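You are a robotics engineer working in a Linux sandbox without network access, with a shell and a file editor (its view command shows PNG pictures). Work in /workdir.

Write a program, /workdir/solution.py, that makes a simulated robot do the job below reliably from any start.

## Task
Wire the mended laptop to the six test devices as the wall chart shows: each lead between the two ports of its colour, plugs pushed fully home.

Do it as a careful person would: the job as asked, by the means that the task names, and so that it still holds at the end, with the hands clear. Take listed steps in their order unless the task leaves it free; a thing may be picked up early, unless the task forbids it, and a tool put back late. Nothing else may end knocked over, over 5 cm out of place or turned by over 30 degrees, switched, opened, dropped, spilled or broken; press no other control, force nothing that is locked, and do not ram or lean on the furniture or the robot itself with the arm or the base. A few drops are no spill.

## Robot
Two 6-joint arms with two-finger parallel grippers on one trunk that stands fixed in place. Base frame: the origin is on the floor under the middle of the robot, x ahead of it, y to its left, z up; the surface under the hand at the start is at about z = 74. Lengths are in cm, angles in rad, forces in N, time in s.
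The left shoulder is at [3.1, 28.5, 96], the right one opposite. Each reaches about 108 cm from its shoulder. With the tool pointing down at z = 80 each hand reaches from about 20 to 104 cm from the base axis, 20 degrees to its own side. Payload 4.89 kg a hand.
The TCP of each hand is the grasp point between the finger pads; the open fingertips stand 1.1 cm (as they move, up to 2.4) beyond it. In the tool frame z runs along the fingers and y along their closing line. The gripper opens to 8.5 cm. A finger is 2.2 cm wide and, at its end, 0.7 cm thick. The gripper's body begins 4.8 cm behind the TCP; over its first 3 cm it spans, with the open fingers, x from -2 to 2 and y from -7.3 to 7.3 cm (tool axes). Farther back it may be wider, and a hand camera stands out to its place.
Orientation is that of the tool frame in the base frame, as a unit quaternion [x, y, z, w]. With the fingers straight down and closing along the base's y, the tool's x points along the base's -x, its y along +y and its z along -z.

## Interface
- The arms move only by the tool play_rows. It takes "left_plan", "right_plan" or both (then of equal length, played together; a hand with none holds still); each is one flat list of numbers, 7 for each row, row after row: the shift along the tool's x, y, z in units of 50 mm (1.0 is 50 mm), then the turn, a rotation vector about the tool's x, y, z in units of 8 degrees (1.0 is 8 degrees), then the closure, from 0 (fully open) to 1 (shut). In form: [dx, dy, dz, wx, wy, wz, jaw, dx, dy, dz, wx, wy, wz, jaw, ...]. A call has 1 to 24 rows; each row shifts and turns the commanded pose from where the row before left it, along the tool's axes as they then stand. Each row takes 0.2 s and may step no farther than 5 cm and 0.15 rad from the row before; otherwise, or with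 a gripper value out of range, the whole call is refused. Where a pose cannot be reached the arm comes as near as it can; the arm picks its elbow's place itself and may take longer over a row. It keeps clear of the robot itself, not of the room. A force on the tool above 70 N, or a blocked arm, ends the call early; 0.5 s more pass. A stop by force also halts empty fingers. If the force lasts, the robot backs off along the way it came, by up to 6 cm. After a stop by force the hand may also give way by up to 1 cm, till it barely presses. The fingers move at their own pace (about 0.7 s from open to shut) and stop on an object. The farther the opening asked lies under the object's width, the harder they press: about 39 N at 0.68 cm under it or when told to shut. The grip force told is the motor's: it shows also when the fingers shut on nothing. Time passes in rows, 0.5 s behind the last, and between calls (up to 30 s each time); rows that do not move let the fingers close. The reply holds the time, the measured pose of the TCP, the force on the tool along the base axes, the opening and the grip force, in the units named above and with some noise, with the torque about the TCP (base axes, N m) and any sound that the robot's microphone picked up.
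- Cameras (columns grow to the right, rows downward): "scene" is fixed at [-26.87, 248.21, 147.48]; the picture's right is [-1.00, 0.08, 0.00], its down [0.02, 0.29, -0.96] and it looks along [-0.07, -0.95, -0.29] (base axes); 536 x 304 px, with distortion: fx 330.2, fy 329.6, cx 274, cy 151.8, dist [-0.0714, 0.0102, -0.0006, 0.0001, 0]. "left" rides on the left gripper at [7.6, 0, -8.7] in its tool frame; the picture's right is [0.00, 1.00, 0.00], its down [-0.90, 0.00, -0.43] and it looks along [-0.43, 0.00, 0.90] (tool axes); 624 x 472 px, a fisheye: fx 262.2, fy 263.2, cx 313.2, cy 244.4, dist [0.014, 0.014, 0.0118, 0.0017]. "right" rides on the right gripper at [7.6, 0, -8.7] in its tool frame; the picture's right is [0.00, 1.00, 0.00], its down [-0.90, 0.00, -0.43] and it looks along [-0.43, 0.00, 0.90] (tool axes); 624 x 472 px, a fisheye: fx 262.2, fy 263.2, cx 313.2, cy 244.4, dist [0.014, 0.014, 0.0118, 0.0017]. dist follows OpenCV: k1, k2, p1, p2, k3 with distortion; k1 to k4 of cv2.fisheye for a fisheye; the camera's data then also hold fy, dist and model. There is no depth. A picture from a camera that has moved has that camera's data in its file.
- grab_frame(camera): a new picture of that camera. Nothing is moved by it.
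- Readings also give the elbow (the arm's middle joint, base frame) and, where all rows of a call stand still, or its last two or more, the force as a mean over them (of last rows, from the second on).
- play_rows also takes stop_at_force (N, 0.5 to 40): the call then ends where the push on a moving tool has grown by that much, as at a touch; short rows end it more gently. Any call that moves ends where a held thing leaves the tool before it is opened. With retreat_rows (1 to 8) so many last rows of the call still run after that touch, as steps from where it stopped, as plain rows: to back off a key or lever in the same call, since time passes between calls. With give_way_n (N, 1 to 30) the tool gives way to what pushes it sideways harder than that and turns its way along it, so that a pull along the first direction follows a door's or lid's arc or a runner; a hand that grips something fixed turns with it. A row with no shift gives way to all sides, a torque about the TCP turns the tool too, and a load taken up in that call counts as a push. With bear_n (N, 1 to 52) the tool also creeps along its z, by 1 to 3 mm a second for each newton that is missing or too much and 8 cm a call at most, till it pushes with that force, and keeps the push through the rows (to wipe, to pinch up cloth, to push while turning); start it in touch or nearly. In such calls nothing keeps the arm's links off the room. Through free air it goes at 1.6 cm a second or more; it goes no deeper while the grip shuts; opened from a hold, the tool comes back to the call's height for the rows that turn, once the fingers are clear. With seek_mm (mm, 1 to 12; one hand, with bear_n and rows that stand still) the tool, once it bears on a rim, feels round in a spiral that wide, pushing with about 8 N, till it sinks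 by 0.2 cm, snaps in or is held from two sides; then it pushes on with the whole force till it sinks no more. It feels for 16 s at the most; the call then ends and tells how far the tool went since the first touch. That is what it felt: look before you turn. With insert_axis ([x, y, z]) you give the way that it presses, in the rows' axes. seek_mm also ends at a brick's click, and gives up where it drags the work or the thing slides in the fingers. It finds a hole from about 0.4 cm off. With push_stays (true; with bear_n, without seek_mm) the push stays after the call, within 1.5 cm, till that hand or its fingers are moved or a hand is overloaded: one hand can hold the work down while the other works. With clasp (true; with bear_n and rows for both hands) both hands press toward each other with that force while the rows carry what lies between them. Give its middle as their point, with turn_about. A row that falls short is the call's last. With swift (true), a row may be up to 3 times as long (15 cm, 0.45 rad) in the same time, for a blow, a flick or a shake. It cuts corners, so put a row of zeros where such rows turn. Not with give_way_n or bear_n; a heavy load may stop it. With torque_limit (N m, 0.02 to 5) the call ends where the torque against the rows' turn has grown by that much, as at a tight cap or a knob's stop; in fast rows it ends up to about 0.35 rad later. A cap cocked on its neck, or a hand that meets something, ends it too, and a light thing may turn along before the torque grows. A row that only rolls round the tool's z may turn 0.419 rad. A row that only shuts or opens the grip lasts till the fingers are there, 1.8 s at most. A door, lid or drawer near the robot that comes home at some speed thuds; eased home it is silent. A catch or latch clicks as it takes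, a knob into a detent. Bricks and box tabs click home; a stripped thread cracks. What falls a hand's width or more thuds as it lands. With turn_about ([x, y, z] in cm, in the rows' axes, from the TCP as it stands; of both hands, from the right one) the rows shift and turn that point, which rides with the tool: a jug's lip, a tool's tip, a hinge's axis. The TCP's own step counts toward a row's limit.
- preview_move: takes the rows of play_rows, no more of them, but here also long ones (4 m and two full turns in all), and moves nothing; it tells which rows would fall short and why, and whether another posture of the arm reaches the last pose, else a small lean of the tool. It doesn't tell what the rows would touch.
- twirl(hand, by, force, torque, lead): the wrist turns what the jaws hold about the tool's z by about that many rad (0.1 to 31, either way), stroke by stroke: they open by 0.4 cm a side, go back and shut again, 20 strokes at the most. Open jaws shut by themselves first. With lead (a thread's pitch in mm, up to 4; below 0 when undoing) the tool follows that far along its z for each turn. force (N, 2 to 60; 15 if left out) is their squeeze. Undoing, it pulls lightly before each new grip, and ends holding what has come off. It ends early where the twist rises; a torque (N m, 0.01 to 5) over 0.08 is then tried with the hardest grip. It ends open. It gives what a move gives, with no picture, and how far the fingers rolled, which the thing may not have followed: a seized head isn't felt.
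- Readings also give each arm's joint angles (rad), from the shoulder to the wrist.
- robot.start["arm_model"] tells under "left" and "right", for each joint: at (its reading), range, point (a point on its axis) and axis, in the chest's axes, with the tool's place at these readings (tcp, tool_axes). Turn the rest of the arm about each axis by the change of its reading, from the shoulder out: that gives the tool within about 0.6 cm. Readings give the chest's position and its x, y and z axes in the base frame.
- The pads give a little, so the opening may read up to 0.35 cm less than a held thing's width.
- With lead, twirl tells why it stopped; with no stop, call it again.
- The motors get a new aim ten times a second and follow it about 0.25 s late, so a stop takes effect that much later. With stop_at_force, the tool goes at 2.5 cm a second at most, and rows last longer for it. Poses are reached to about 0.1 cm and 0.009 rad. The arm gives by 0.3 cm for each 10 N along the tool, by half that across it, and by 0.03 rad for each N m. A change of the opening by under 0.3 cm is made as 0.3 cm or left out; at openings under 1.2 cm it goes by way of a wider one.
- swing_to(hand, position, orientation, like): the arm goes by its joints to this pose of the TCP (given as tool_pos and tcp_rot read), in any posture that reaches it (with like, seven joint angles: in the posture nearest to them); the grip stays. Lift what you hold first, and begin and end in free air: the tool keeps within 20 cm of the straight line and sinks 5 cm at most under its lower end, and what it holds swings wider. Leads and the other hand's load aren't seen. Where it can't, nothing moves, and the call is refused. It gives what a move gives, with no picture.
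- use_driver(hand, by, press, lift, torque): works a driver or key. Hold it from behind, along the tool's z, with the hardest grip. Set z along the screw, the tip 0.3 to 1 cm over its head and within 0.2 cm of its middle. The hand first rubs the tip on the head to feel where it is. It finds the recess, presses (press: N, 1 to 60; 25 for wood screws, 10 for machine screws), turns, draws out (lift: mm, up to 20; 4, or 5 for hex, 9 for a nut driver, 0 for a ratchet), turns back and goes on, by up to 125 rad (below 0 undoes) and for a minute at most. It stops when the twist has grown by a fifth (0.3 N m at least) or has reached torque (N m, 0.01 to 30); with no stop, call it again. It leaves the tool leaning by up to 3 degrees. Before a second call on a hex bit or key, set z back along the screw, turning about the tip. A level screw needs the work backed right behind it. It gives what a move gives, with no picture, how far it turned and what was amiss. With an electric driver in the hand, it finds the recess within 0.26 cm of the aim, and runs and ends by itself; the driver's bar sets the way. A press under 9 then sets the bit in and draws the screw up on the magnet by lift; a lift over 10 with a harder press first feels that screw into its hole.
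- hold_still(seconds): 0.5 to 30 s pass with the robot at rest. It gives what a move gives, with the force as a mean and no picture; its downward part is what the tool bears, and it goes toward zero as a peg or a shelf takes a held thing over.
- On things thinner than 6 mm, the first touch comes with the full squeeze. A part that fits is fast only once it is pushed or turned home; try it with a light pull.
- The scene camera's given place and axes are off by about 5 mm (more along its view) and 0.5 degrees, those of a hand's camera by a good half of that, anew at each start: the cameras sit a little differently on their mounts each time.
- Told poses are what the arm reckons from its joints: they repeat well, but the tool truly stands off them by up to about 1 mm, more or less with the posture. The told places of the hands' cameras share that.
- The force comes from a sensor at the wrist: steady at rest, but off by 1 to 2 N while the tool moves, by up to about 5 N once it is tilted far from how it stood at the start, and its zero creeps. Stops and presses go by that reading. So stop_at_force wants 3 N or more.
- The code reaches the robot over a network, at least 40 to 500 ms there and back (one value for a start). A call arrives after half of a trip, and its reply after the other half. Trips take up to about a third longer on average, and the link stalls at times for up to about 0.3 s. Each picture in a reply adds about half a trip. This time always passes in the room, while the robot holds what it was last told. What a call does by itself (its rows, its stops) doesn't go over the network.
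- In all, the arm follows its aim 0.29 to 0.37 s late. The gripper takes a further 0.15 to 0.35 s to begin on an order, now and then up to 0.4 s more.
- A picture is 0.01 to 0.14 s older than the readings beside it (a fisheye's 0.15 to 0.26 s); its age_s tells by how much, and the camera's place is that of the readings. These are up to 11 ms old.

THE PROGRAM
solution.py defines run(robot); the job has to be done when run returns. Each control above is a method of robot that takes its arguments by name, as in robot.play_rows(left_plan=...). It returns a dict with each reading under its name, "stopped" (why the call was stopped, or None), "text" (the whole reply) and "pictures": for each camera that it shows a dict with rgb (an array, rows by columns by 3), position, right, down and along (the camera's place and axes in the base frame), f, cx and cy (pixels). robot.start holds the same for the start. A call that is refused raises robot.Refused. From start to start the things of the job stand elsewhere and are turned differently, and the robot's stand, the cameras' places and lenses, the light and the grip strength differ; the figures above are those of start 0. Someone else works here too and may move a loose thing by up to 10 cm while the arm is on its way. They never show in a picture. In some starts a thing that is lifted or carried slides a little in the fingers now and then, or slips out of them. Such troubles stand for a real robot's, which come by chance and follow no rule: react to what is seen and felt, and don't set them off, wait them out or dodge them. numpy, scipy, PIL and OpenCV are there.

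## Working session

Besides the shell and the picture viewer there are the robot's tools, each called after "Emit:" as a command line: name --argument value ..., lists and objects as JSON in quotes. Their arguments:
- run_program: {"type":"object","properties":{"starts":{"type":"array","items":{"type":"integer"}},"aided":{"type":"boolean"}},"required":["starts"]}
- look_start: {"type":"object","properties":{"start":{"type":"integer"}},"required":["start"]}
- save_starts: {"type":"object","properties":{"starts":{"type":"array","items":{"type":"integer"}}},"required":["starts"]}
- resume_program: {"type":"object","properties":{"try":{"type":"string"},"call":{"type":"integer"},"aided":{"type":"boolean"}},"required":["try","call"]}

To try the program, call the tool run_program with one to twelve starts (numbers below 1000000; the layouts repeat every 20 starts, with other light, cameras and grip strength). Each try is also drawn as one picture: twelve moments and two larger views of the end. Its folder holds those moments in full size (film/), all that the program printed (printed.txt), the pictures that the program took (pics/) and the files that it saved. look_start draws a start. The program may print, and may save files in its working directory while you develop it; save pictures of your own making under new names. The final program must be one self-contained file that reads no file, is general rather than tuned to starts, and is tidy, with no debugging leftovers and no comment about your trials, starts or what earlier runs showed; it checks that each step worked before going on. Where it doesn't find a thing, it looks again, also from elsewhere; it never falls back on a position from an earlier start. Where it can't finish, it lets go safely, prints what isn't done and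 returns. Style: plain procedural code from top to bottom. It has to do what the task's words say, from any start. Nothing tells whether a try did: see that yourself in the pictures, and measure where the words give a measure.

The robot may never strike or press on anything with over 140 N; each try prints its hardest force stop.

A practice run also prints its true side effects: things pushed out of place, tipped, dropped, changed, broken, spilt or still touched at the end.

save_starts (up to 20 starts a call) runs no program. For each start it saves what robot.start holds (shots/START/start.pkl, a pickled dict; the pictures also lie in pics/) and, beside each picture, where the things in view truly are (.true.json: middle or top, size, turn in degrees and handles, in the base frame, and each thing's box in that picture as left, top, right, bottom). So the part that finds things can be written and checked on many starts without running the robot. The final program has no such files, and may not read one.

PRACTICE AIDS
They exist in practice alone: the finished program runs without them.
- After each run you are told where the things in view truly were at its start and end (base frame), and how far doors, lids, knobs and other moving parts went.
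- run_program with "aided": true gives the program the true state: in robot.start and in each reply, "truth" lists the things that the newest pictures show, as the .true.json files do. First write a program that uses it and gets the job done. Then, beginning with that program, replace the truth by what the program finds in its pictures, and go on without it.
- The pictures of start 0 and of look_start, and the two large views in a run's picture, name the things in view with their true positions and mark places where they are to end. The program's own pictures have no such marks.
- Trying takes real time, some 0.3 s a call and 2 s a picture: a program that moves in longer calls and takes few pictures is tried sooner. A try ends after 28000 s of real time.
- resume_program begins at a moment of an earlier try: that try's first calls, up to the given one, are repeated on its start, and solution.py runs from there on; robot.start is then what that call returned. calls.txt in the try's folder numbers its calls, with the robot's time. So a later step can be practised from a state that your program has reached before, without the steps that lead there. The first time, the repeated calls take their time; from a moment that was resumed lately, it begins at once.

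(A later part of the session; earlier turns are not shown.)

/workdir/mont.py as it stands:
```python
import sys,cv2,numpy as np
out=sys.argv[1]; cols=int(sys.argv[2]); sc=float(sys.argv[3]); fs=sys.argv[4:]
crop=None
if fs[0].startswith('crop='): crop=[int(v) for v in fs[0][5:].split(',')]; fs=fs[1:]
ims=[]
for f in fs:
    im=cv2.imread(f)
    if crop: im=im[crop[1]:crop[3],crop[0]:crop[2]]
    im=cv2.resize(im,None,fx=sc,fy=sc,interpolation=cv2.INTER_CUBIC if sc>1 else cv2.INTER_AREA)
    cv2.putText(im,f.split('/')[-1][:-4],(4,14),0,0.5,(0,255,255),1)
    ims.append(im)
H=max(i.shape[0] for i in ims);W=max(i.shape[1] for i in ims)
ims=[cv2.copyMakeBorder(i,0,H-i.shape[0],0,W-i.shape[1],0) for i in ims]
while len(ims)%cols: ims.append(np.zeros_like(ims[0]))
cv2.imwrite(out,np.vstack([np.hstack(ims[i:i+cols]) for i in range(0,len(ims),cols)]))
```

View /workdir/runs/008_start0/film.png

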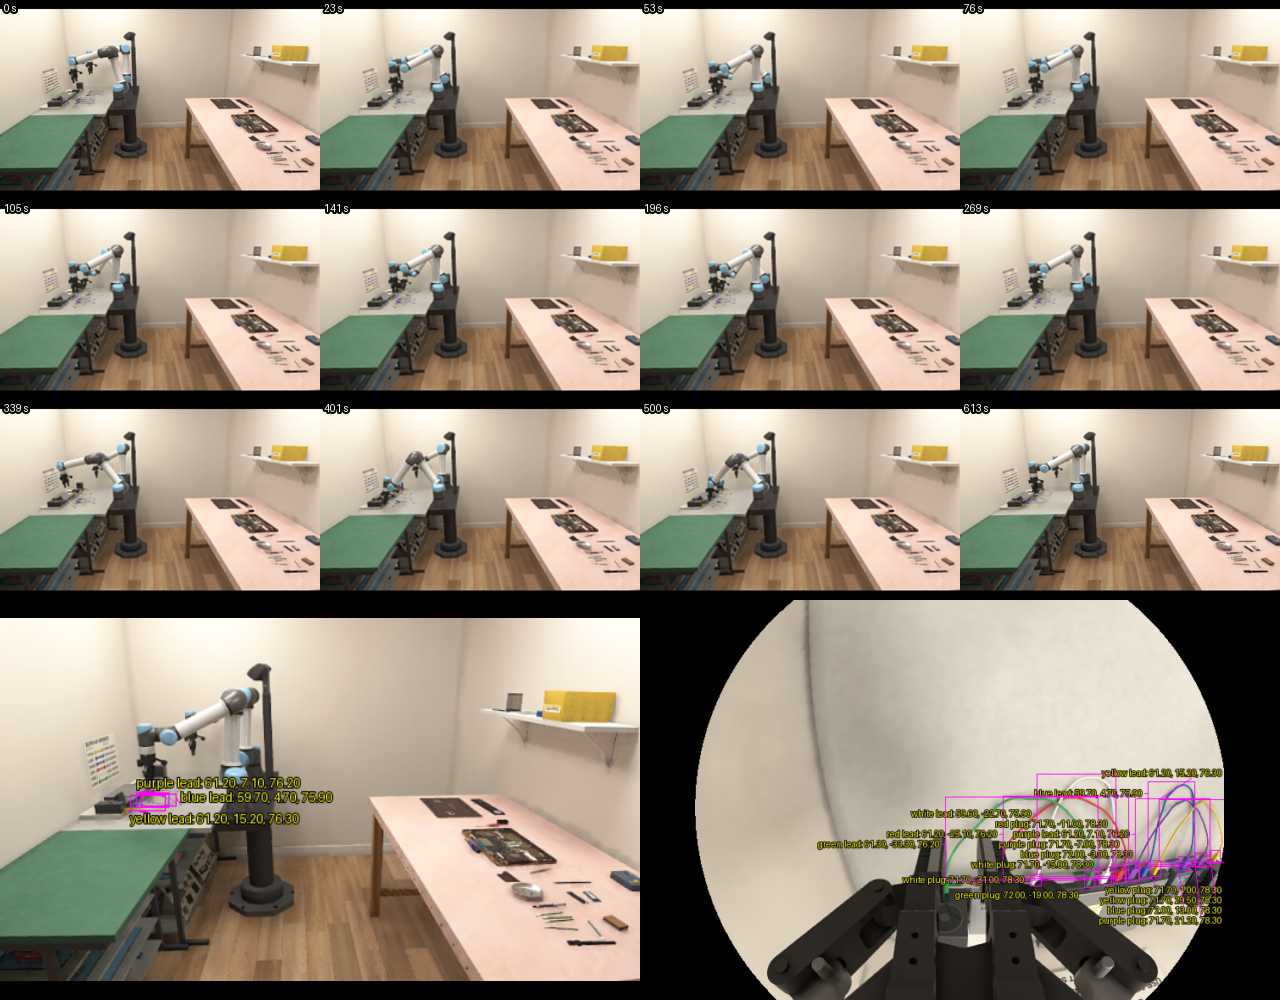

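```bash
cd /workdir
cat > dev/ins.py <<'EOF'
import sys,re,glob,numpy as np
for d in sys.argv[1:]:
    L=open(d+'/log.txt').read().split('\n'); print(d)
    i=0
    for i,l in enumerate(L):
        if l.startswith('< come_down'): cd=l.split()[-1]
        if l.startswith('< grip_plug None') or l.startswith('< carry False') or 'free=False' in l and l.startswith('< next_plug') or l.startswith('< next_plug [None'): print('   !',l[:110],'landing',cd, '|',L[i-1][-60:] if 'grip' in l else '')
        if l.startswith('> push_home'):
            m=re.search(r'port\((\w+),([-\d.]+),\[([^\]]*)\]',l); P=np.array(m[3].split(),float)
            j=i+1; out=[]
            while not L[j].startswith('< push_home'):
                q=re.search(r'#(\d+) t=([\d.]+) \w n=\d+ (\{.*\}) p=\[([^\]]*)\] F=\[([^\]]*)\].*gap=([\d.]+) ?(.*)',L[j])
                if q:
                    p=np.array(q[4].split(),float)-P
                    why=q[7].split('): ')[-1][:34] if q[7] else ''
                    out.append(f"#{q[1]} {np.round(p,2)} g{q[6]} {'' if 'changed by' in why else why}")
                if 'heard' in L[j]: out.append(re.search(r'heard: [^|]*',L[j])[0])
                j+=1
            print(f'{m[1]:6} {m[2]:>5} land {cd}',' | '.join(out),L[j].split()[-1])
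EOF
python dev/ins.py runs/008_start{0,1,2,5} | cut -c1-210
```

```text
runs/008_start0
white   -6.0 land 0.02 #30 [-2.7   0.01  2.03] g1.68  | #31 [-1.02  0.06  1.99] g1.68 it sank and bears again, or is hel | heard: snap  True
green  -38.5 land 0.02 #49 [-2.64 -0.01  2.06] g1.0  | #50 [-1.32  0.02  2.06] g1.0 the force on the tool passed its l | heard: snap  True
red    -30.2 land 0.02 #68 [-2.74 -0.01  2.08] g1.68  | #69 [-1.05 -0.02  2.03] g1.68 it sank and bears again, or is hel | heard: snap  True
white  -22.0 land 0.03 #89 [-2.98 -0.01  2.16] g1.68  | #90 [-1.09  0.01  2.11] g1.68 it sank and bears again, or is hel | heard: snap  True
red     -2.0 land 0.00 #110 [-2.76  0.02  2.11] g1.68  | #111 [-1.03  0.06  2.01] g1.68 it sank and bears again, or is hel | heard: snap  True
green  -10.0 land 0.04 #129 [-3.14  0.    2.12] g1.0  | #130 [-1.03  0.05  2.05] g1.0 it sank and bears again, or is hel | heard: snap  True
blue     6.0 land -0.03 #155 [-2.98 -0.03  1.92] g1.48  | #156 [-1.11 -0.07  1.88] g1.48 it sank and bears again, or is hel | heard: snap  True
yellow  38.5 land 0.00 #174 [-2.75 -0.05  2.06] g1.08  | #175 [-1.88 -0.04  2.22] g1.08 it sank and bears again, or is hel | heard: snap  True
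purple  30.2 land -0.05 #193 [-2.79 -0.02  2.06] g2.08  | #194 [-1.16 -0.06  2.01] g2.08 it sank and bears again, or is hel | heard: snap  True
blue    22.0 land -0.02 #212 [-2.91 -0.05  1.96] g1.52  | #213 [-1.13 -0.09  1.88] g1.48 it sank and bears again, or is hel | heard: snap  True
purple   2.0 land -0.05 #231 [-2.89 -0.01  2.05] g2.08  | #232 [-1.32 -0.08  1.98] g2.08 it sank and bears again, or is hel | heard: snap  True
yellow  10.0 land -0.02 #250 [-2.83 -0.08  2.06] g1.08  | #251 [-1.11 -0.06  2.  ] g1.08 it sank and bears again, or is hel | heard: snap  True
runs/008_start1
white   -6.0 land 0.06 #26 [-2.76  0.03  2.09] g1.68  | #27 [-2.52  0.1   2.07] g1.68  True
green  -38.5 land 0.05 #45 [-3.25  0.    2.08] g0.99  | #46 [-1.21 -0.01  1.98] g0.99 the force on the tool passed its l | heard: snap  True
red     -2.0 land 0.05 #64 [-2.73  0.    2.06] g1.68  | #65 [-2.01  0.04  2.14] g1.68 it sank and bears again, or is hel | heard: snap  True
white  -22.0 land 0.04 #83 [-2.77  0.05  2.07] g1.73  | #84 [-1.06  0.07  2.02] g1.68 it sank and bears again, or is hel | heard: snap  True
green  -10.0 land 0.06 #102 [-3.11  0.03  2.08] g0.99  | #103 [-1.42  0.07  1.92] g0.99 it sank and bears again, or is hel True
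red    -30.2 land 0.05 #121 [-2.8   0.02  2.06] g1.68  | #122 [-1.23  0.07  2.02] g1.73 it sank and bears again, or is hel | heard: snap  True
blue     6.0 land -0.02 #147 [-2.72  0.01  1.98] g1.47  | #148 [-1.08 -0.02  1.91] g1.47 it sank and bears again, or is hel | heard: snap  True
purple  30.2 land -0.08 #166 [-2.99  0.02  2.07] g2.08  | #167 [-1.86 -0.06  2.26] g2.08 it sank and bears again, or is hel | heard: snap  True
yellow  38.5 land 0.01 #185 [-2.86  0.04  2.12] g1.09  | #186 [-1.22  0.01  2.05] g1.09 it sank and bears again, or is hel | heard: snap  True
blue    22.0 land -0.03 #204 [-2.95 -0.03  1.96] g1.47  | #205 [-1.36 -0.01  1.94] g1.47 it sank and bears again, or is hel | heard: snap  True
purple   2.0 land -0.07 #223 [-2.91 -0.01  2.07] g2.11  | #224 [-1.1  -0.03  2.07] g2.08 it sank and bears again, or is hel | heard: snap  True
yellow  10.0 land -0.01 #242 [-2.81  0.    2.08] g1.09  | #243 [-1.14 -0.1   1.98] g1.09 it sank and bears again, or is hel | heard: snap  True
runs/008_start2
red    -30.2 land -0.05 #26 [-2.79  0.01  2.08] g1.67  | #27 [-1.71 -0.04  2.26] g1.67 it sank and bears again, or is hel | heard: snap  True
white   -6.0 land -0.08 #47 [-2.79 -0.01  2.05] g1.73  | #48 [-2.55 -0.07  2.07] g1.67  True
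green  -38.5 land -0.04 #68 [-3.27 -0.04  2.09] g1.01  | #69 [-1.31 -0.05  2.05] g1.01 the force on the tool passed its l | heard: snap  True
red     -2.0 land -0.07 #87 [-3.07 -0.04  2.11] g1.67  | #88 [-2.01 -0.05  2.24] g1.67 it sank and bears again, or is hel | heard: snap  True
   ! < next_plug [plug(white,[ 71.03 -21.45],14,fit=0.82,free=False,to=-22.0), scan] landing -0.07 | 
yellow  38.5 land -0.01 #117 [-2.85  0.02  2.07] g1.08  | #118 [-1.7   0.04  2.21] g1.08 it sank and bears again, or is hel | heard: snap  True
blue     6.0 land -0.04 #136 [-2.6   0.02  1.96] g1.48  | #137 [-1.93  0.02  2.05] g1.48 it sank and bears again, or is hel | heard: snap  True
purple  30.2 land -0.07 #155 [-2.75  0.01  2.  ] g2.09  | #156 [-1.83  0.01  2.16] g2.09 it sank and bears again, or is hel | heard: snap  True
blue    22.0 land -0.03 #174 [-2.77  0.02  1.97] g1.51  | #175 [-1.67  0.02  1.99] g1.51 it sank and bears again, or is hel | heard: snap  True
purple   2.0 land -0.07 #193 [-3.01 -0.06  2.18] g2.12  | #194 [-2.36  0.07  2.63] g2.09 it sank and bears again, or is hel True
   ! < next_plug [plug(yellow,[70.71 16.91],-11,fit=0.91,free=False,to=10.0), scan] landing -0.07 | 
runs/008_start5
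red    -30.2 land 0.04 #26 [-2.72  0.04  2.05] g1.68  | #27 [-1.18  0.01  2.03] g1.68 it sank and bears again, or is hel | heard: snap  True
white   -6.0 land 0.01 #45 [-2.62  0.05  2.06] g1.68  | #46 [-1.06  0.09  2.01] g1.68 it sank and bears again, or is hel | heard: snap  True
green  -38.5 land 0.05 #64 [-3.03  0.01  2.07] g1.0  | #65 [-1.22  0.    1.99] g1.0 the force on the tool passed its l | heard: snap  True
white  -22.0 land 0.03 #83 [-2.97 -0.03  2.07] g1.68  | #84 [-1.22  0.05  2.01] g1.68 it sank and bears again, or is hel | heard: snap  True
red     -2.0 land 0.02 #102 [-2.89 -0.05  2.08] g1.72  | #103 [-1.08  0.04  2.07] g1.68 it sank and bears again, or is hel | heard: snap  True
green  -10.0 land 0.07 #121 [-3.09  0.08  2.11] g1.0  | #122 [-1.18  0.02  1.92] g1.0 it sank and bears again, or is hel | heard: snap  True
blue     6.0 land 0.01 #147 [-3.14  0.    1.93] g1.48  | #148 [-1.54 -0.02  1.95] g1.48 it sank and bears again, or is hel | heard: snap  True
purple  30.2 land -0.04 #166 [-2.8   0.03  2.01] g2.08  | #167 [-1.29 -0.03  2.03] g2.08 it sank and bears again, or is hel | heard: snap  True
blue    22.0 land 0.01 #185 [-2.74 -0.03  1.95] g1.48  | #186 [-1.27 -0.03  1.92] g1.48 it sank and bears again, or is hel | heard: snap  True
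purple   2.0 land -0.02 #204 [-2.86 -0.02  2.02] g2.08  | #205 [-1.56 -0.01  2.15] g2.12 it sank and bears again, or is hel | heard: snap  True
   ! < next_plug [plug(yellow,[67.22 11.05],90,fit=0.71,free=False,to=38.5), scan] landing -0.02 | 
```

```bash
cd /workdir && grep -A1 -E "#(26|27|103) t" runs/008_start1/log.txt | cut -c1-420; grep -A1 -E "#(47|48|193|194) t" runs/008_start2/log.txt | cut -c1-420; grep -il snap runs/004_start0/* ; grep -E "^(2[4-9]|30) " runs/008_start1/calls.txt | cut -c1-200; ls runs/008_start1/pics | sed -n 7,40p | tr '\n' ' '; cat runs/004_start0/printed.txt | tail -30 | cut -c1-170
```

```text
  #26 t=45.9 r n=17 {'stop_at_force': 5} p=[ 70.39 -10.06  80.54] F=[ 0.2  0.4 -1. ] T=[-0.02  0.01 -0.02] gap=1.68 stopped in row 12 (right hand): the force on the tool changed by as much as was asked; the commanded pose now lies on the row's line, as far along as the tool got
  #27 t=63.4 r n=3 {'bear_n': 45, 'seek_mm': 5} p=[70.63 -9.99 80.52] F=[-10.2 -15.8   1.6] T=[-0.34  0.15 -0.44] gap=1.68 
     TEXT the right tool went since the first touch: [0.22, 0.07, -0.03]
--
  #103 t=236.5 r n=3 {'bear_n': 45, 'seek_mm': 5} p=[ 71.73 -14.02  80.37] F=[-5.4 -1.7  2.2] T=[-0.07  0.03 -0.02] gap=0.99 stopped in row 3 (right hand): it sank and bears again, or is held from two sides; the commanded pose is now the measured one
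     TEXT the right tool went since the first touch: [1.57, 0.02, -0.13] | stops so far: 1, the hardest at 70 N | stopped in row 3 (right hand): it sank and bears again, or is held from two sides; the commanded pose is now the measured one
  #47 t=95.1 r n=18 {'stop_at_force': 5} p=[ 75.38 -19.98  80.35] F=[ 0.5 -0.4 -0.8] T=[ 0.04 -0.03  0.02] gap=1.73 stopped in row 13 (right hand): the force on the tool changed by as much as was asked; the commanded pose now lies on the row's line, as far along as the tool got
  #48 t=112.7 r n=3 {'bear_n': 45, 'seek_mm': 5} p=[ 75.62 -20.04  80.37] F=[-8.1 -6.7 -0.6] T=[-0.09  0.13 -0.17] gap=1.67 
     TEXT the right tool went since the first touch: [0.21, -0.06, -0.02]
--
  #193 t=412.9 l n=17 {'stop_at_force': 5} p=[ 75.22 -12.08  80.47] F=[-1.9 -1.1  0.7] T=[ 0.06 -0.2   0.02] gap=2.12 stopped in row 7 (left hand): the force on the tool changed by as much as was asked; the commanded pose now lies on the row's line, as far along as the tool got
  #194 t=429.5 l n=3 {'bear_n': 45, 'seek_mm': 5} p=[ 75.87 -11.95  80.92] F=[-5.7  1.7  3.4] T=[ 0.07 -0.14  0.03] gap=2.09 stopped in row 3 (left hand): it sank and bears again, or is held from two sides; the commanded pose is now the measured one
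     TEXT the left tool went since the first touch: [0.54, 0.06, 0.44] | stops so far: 1, the hardest at 74 N | stopped in row 3 (left hand): it sank and bears again, or is held from two sides; the commanded pose is now the measured one
runs/004_start0/held2.pkl
runs/004_start0/solution.py
24 42.4 s play_rows
25 42.6 s grab_frame
26 45.9 s play_rows
27 63.4 s play_rows
28 63.6 s grab_frame
29 66.1 s play_rows
30 67.6 s play_rows
002_right.json 002_right.png 003_left.json 003_left.png 009_right.json 009_right.png 012_right.json 012_right.png 016_right.json 016_right.png 019_right.json 019_right.png 026_right.json 026_right.png 031_right.json 031_right.png 036_right.json 036_right.png 041_right.json 041_right.png 043_right.json 043_right.png 051_right.json 051_right.png 056_right.json 056_right.png 061_right.json 061_right.png 066_right.json 066_right.png 068_right.json 068_right.png 075_right.json 075_right.png [ 0.66 -0.03 -0.06] 7 t 130.4 [70.88, -11.01, 80.44] [0.001, 0.995, 0.002, 0.099] F [-8.3, 0.8, -2.3] M [-0.05, 0.26, -0.01] gap 1.68 39.4  []
[ 0.78 -0.01 -0.05] 8 t 132.1 [71.0, -10.99, 80.45] [0.002, 0.995, 0.002, 0.099] F [-10.1, 0.7, -1.7] M [-0.05, 0.29, 0.01] gap 1.68 38.7  []
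[ 0.79 -0.   -0.04] 9 t 133.7 [71.01, -10.98, 80.46] [0.0, 0.995, 0.0, 0.098] F [-15.1, 0.3, -0.6] M [-0.08, 0.4, 0.02] gap 1.68 38.5  []
[ 0.8  -0.   -0.03] 10 t 135.3 [71.02, -10.98, 80.47] [0.0, 0.995, -0.001, 0.096] F [-18.0, -2.1, 0.5] M [-0.13, 0.45, 0.02] gap 1.68 38.4  []
[ 0.81  0.01 -0.02] 11 t 137.0 [71.03, -10.97, 80.48] [0.0, 0.996, -0.002, 0.093] F [-24.1, -2.4, 1.5] M [-0.16, 0.56, -0.01] gap 1.68 39.3  []
[ 0.81  0.01 -0.02] 12 t 138.7 [71.03, -10.97, 80.48] [0.0, 0.996, -0.002, 0.093] F [-27.6, -2.7, 1.7] M [-0.14, 0.52, -0.03] gap 1.68 38.7  []
[ 0.82  0.01 -0.02] 13 t 140.3 [71.04, -10.97, 80.48] [0.0, 0.996, -0.002, 0.091] F [-34.3, -3.2, 2.6] M [-0.16, 0.5, -0.02] gap 1.68 39.0  []
t: 140.3
left_tool_pos: [70.48, -5.24, 81.72]
left_tcp_rot: [0.604, 0.719, -0.219, 0.263]
left_ft_force: [2.0, 0.6, 2.0]
left_mean force: [2.03, 0.46, 2.01]
left_torque: [0.12, 0.28, -0.16]
left_finger_gap: 8.53
left_finger_force: 0.0
left_joint angles: [0.283, 0.831, 0.0, 1.534, 2.721, 0.955, -1.0]
left_elbow: [36.01, 32.58, 124.59]
right_tool_pos: [71.04, -10.97, 80.48]
right_tcp_rot: [0.0, 0.996, -0.002, 0.091]
right_ft_force: [-34.3, -3.2, 2.6]
right_mean force: [-33.64, -3.15, 2.68]
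right_torque: [-0.16, 0.5, -0.02]
right_finger_gap: 1.68
right_finger_force: 39.0
right_joint angles: [0.276, 0.705, 0.0, 1.587, 2.468, 1.625, 0.272]
right_elbow: [32.29, -33.8, 128.32]
right joints allow a turn about the tool's z of: [2.793, -3.316]
chest position: [-0.07, 0.0, 96.0]
chest axes: [[1.0, 0.0, 0.0009], [0.0, 1.0, 0.0001], [-0.0009, -0.0001, 1.0]]
[{'name': 'red plug', 'centre': [71.7, -11.0, 78.3], 'size': [1.7, 1.0, 4.8], 'yaw': -90.0, 'tilt': 90, 'foot_top_z': [77.8, 78.8]}, {'name': 'red plug', 'centre': [59.1,grep: runs/004_start0/film: Is a directory
grep: runs/004_start0/pics: Is a directory
```

```bash
cd /workdir && ls runs/008_start0/pics/*right.png | sed -n 6,16p | tr '\n' ' '; cat > dev/picof.py <<'EOF'
import sys,glob,re
def pic(d,n):
    "file of the picture taken by call n"
    calls=[int(m[1]) for l in open(d+'/log.txt') for m in [re.match(r'\s+#(\d+) pic',l)] if m]
    fs=sorted([f for f in glob.glob(d+'/pics/*.png') if '/000_' not in f],key=lambda f:int(f.split('/')[-1].split('_')[0]))
    return fs[calls.index(n)]
if __name__=='__main__':
    d=None; out=[]
    for a in sys.argv[1:]:
        if a.isdigit(): out.append(pic(d,int(a)))
        else: d=a
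    print(' '.join(out))
EOF
python mont.py v/m.png 4 2.0 crop=232,200,392,360 $(python dev/picof.py runs/008_start0 25 29 32 51 runs/008_start1 25 28 104 21 runs/008_start2 188 192 195 49)
```

```text
runs/008_start0/pics/019_right.png runs/008_start0/pics/022_right.png runs/008_start0/pics/024_right.png runs/008_start0/pics/032_right.png runs/008_start0/pics/037_right.png runs/008_start0/pics/042_right.png runs/008_start0/pics/047_right.png runs/008_start0/pics/049_right.png runs/008_start0/pics/057_right.png runs/008_start0/pics/062_right.png runs/008_start0/pics/067_right.png 
```

View /workdir/v/m.png

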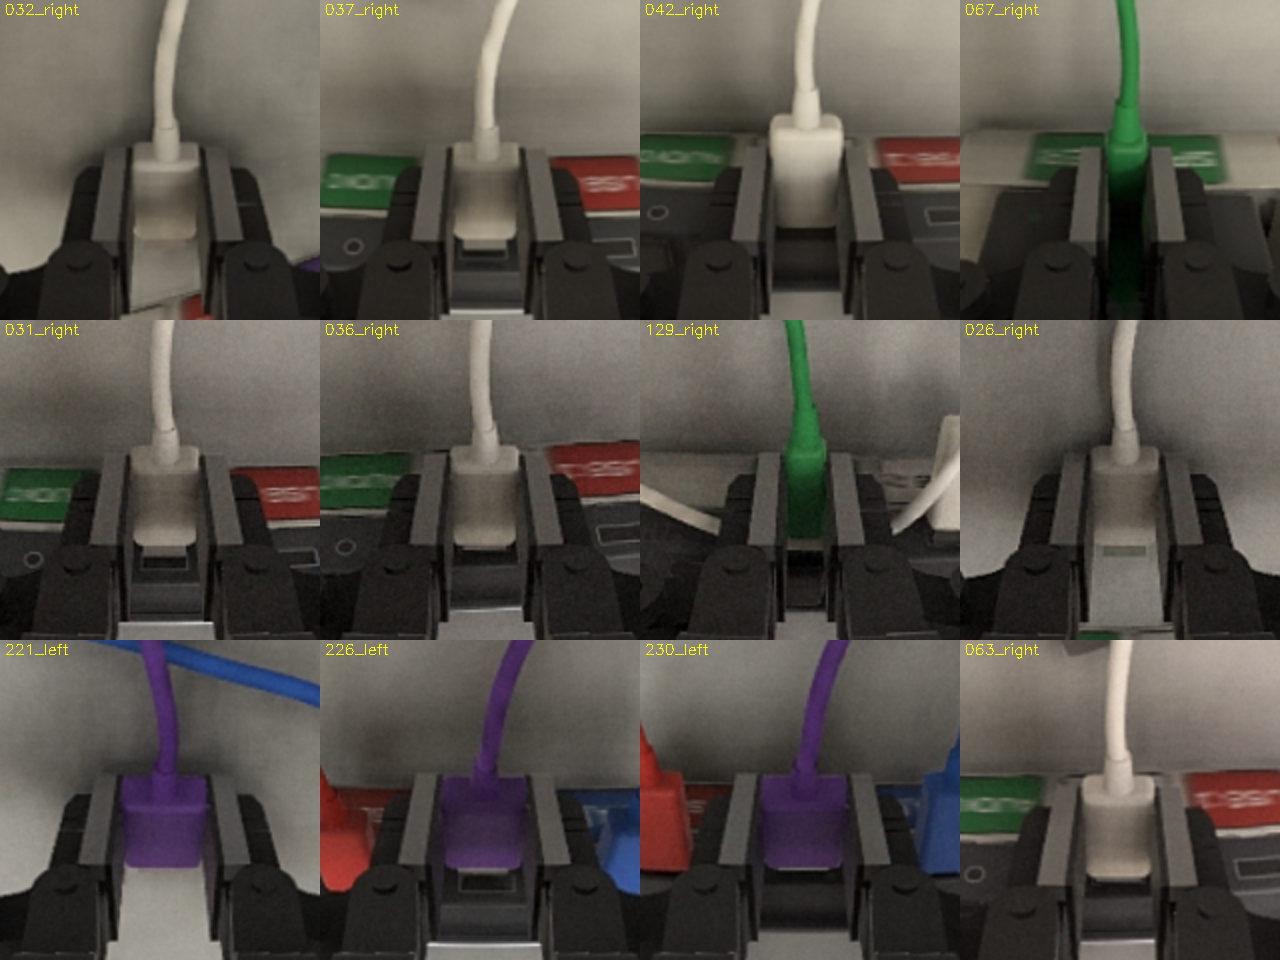

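```bash
cd /workdir && grep -B3 "< next_plug.*free=False" runs/008_start{2,5}/log.txt | grep pic; grep -B3 "< next_plug" runs/008_start5/log.txt | grep pic | tail -5 | tr '\n' ' '
```

```text
runs/008_start2/log.txt-  #95 pic right
runs/008_start2/log.txt-  #201 pic left
runs/008_start5/log.txt-  #214 pic left
  #136 pic left   #155 pic left   #174 pic left   #193 pic left   #214 pic left 
```

```bash
cd /workdir && grep -B3 "< next_plug" runs/008_start5/log.txt | grep pic | tail -5 | grep -o '[0-9]*' | tr '\n' ' '; python mont.py v/m.png 2 1.0 crop=0,0,624,330 $(python dev/picof.py runs/008_start2 95 201 runs/008_start5 136 155 193 214)
```

```text
136 155 174 193 214 
```

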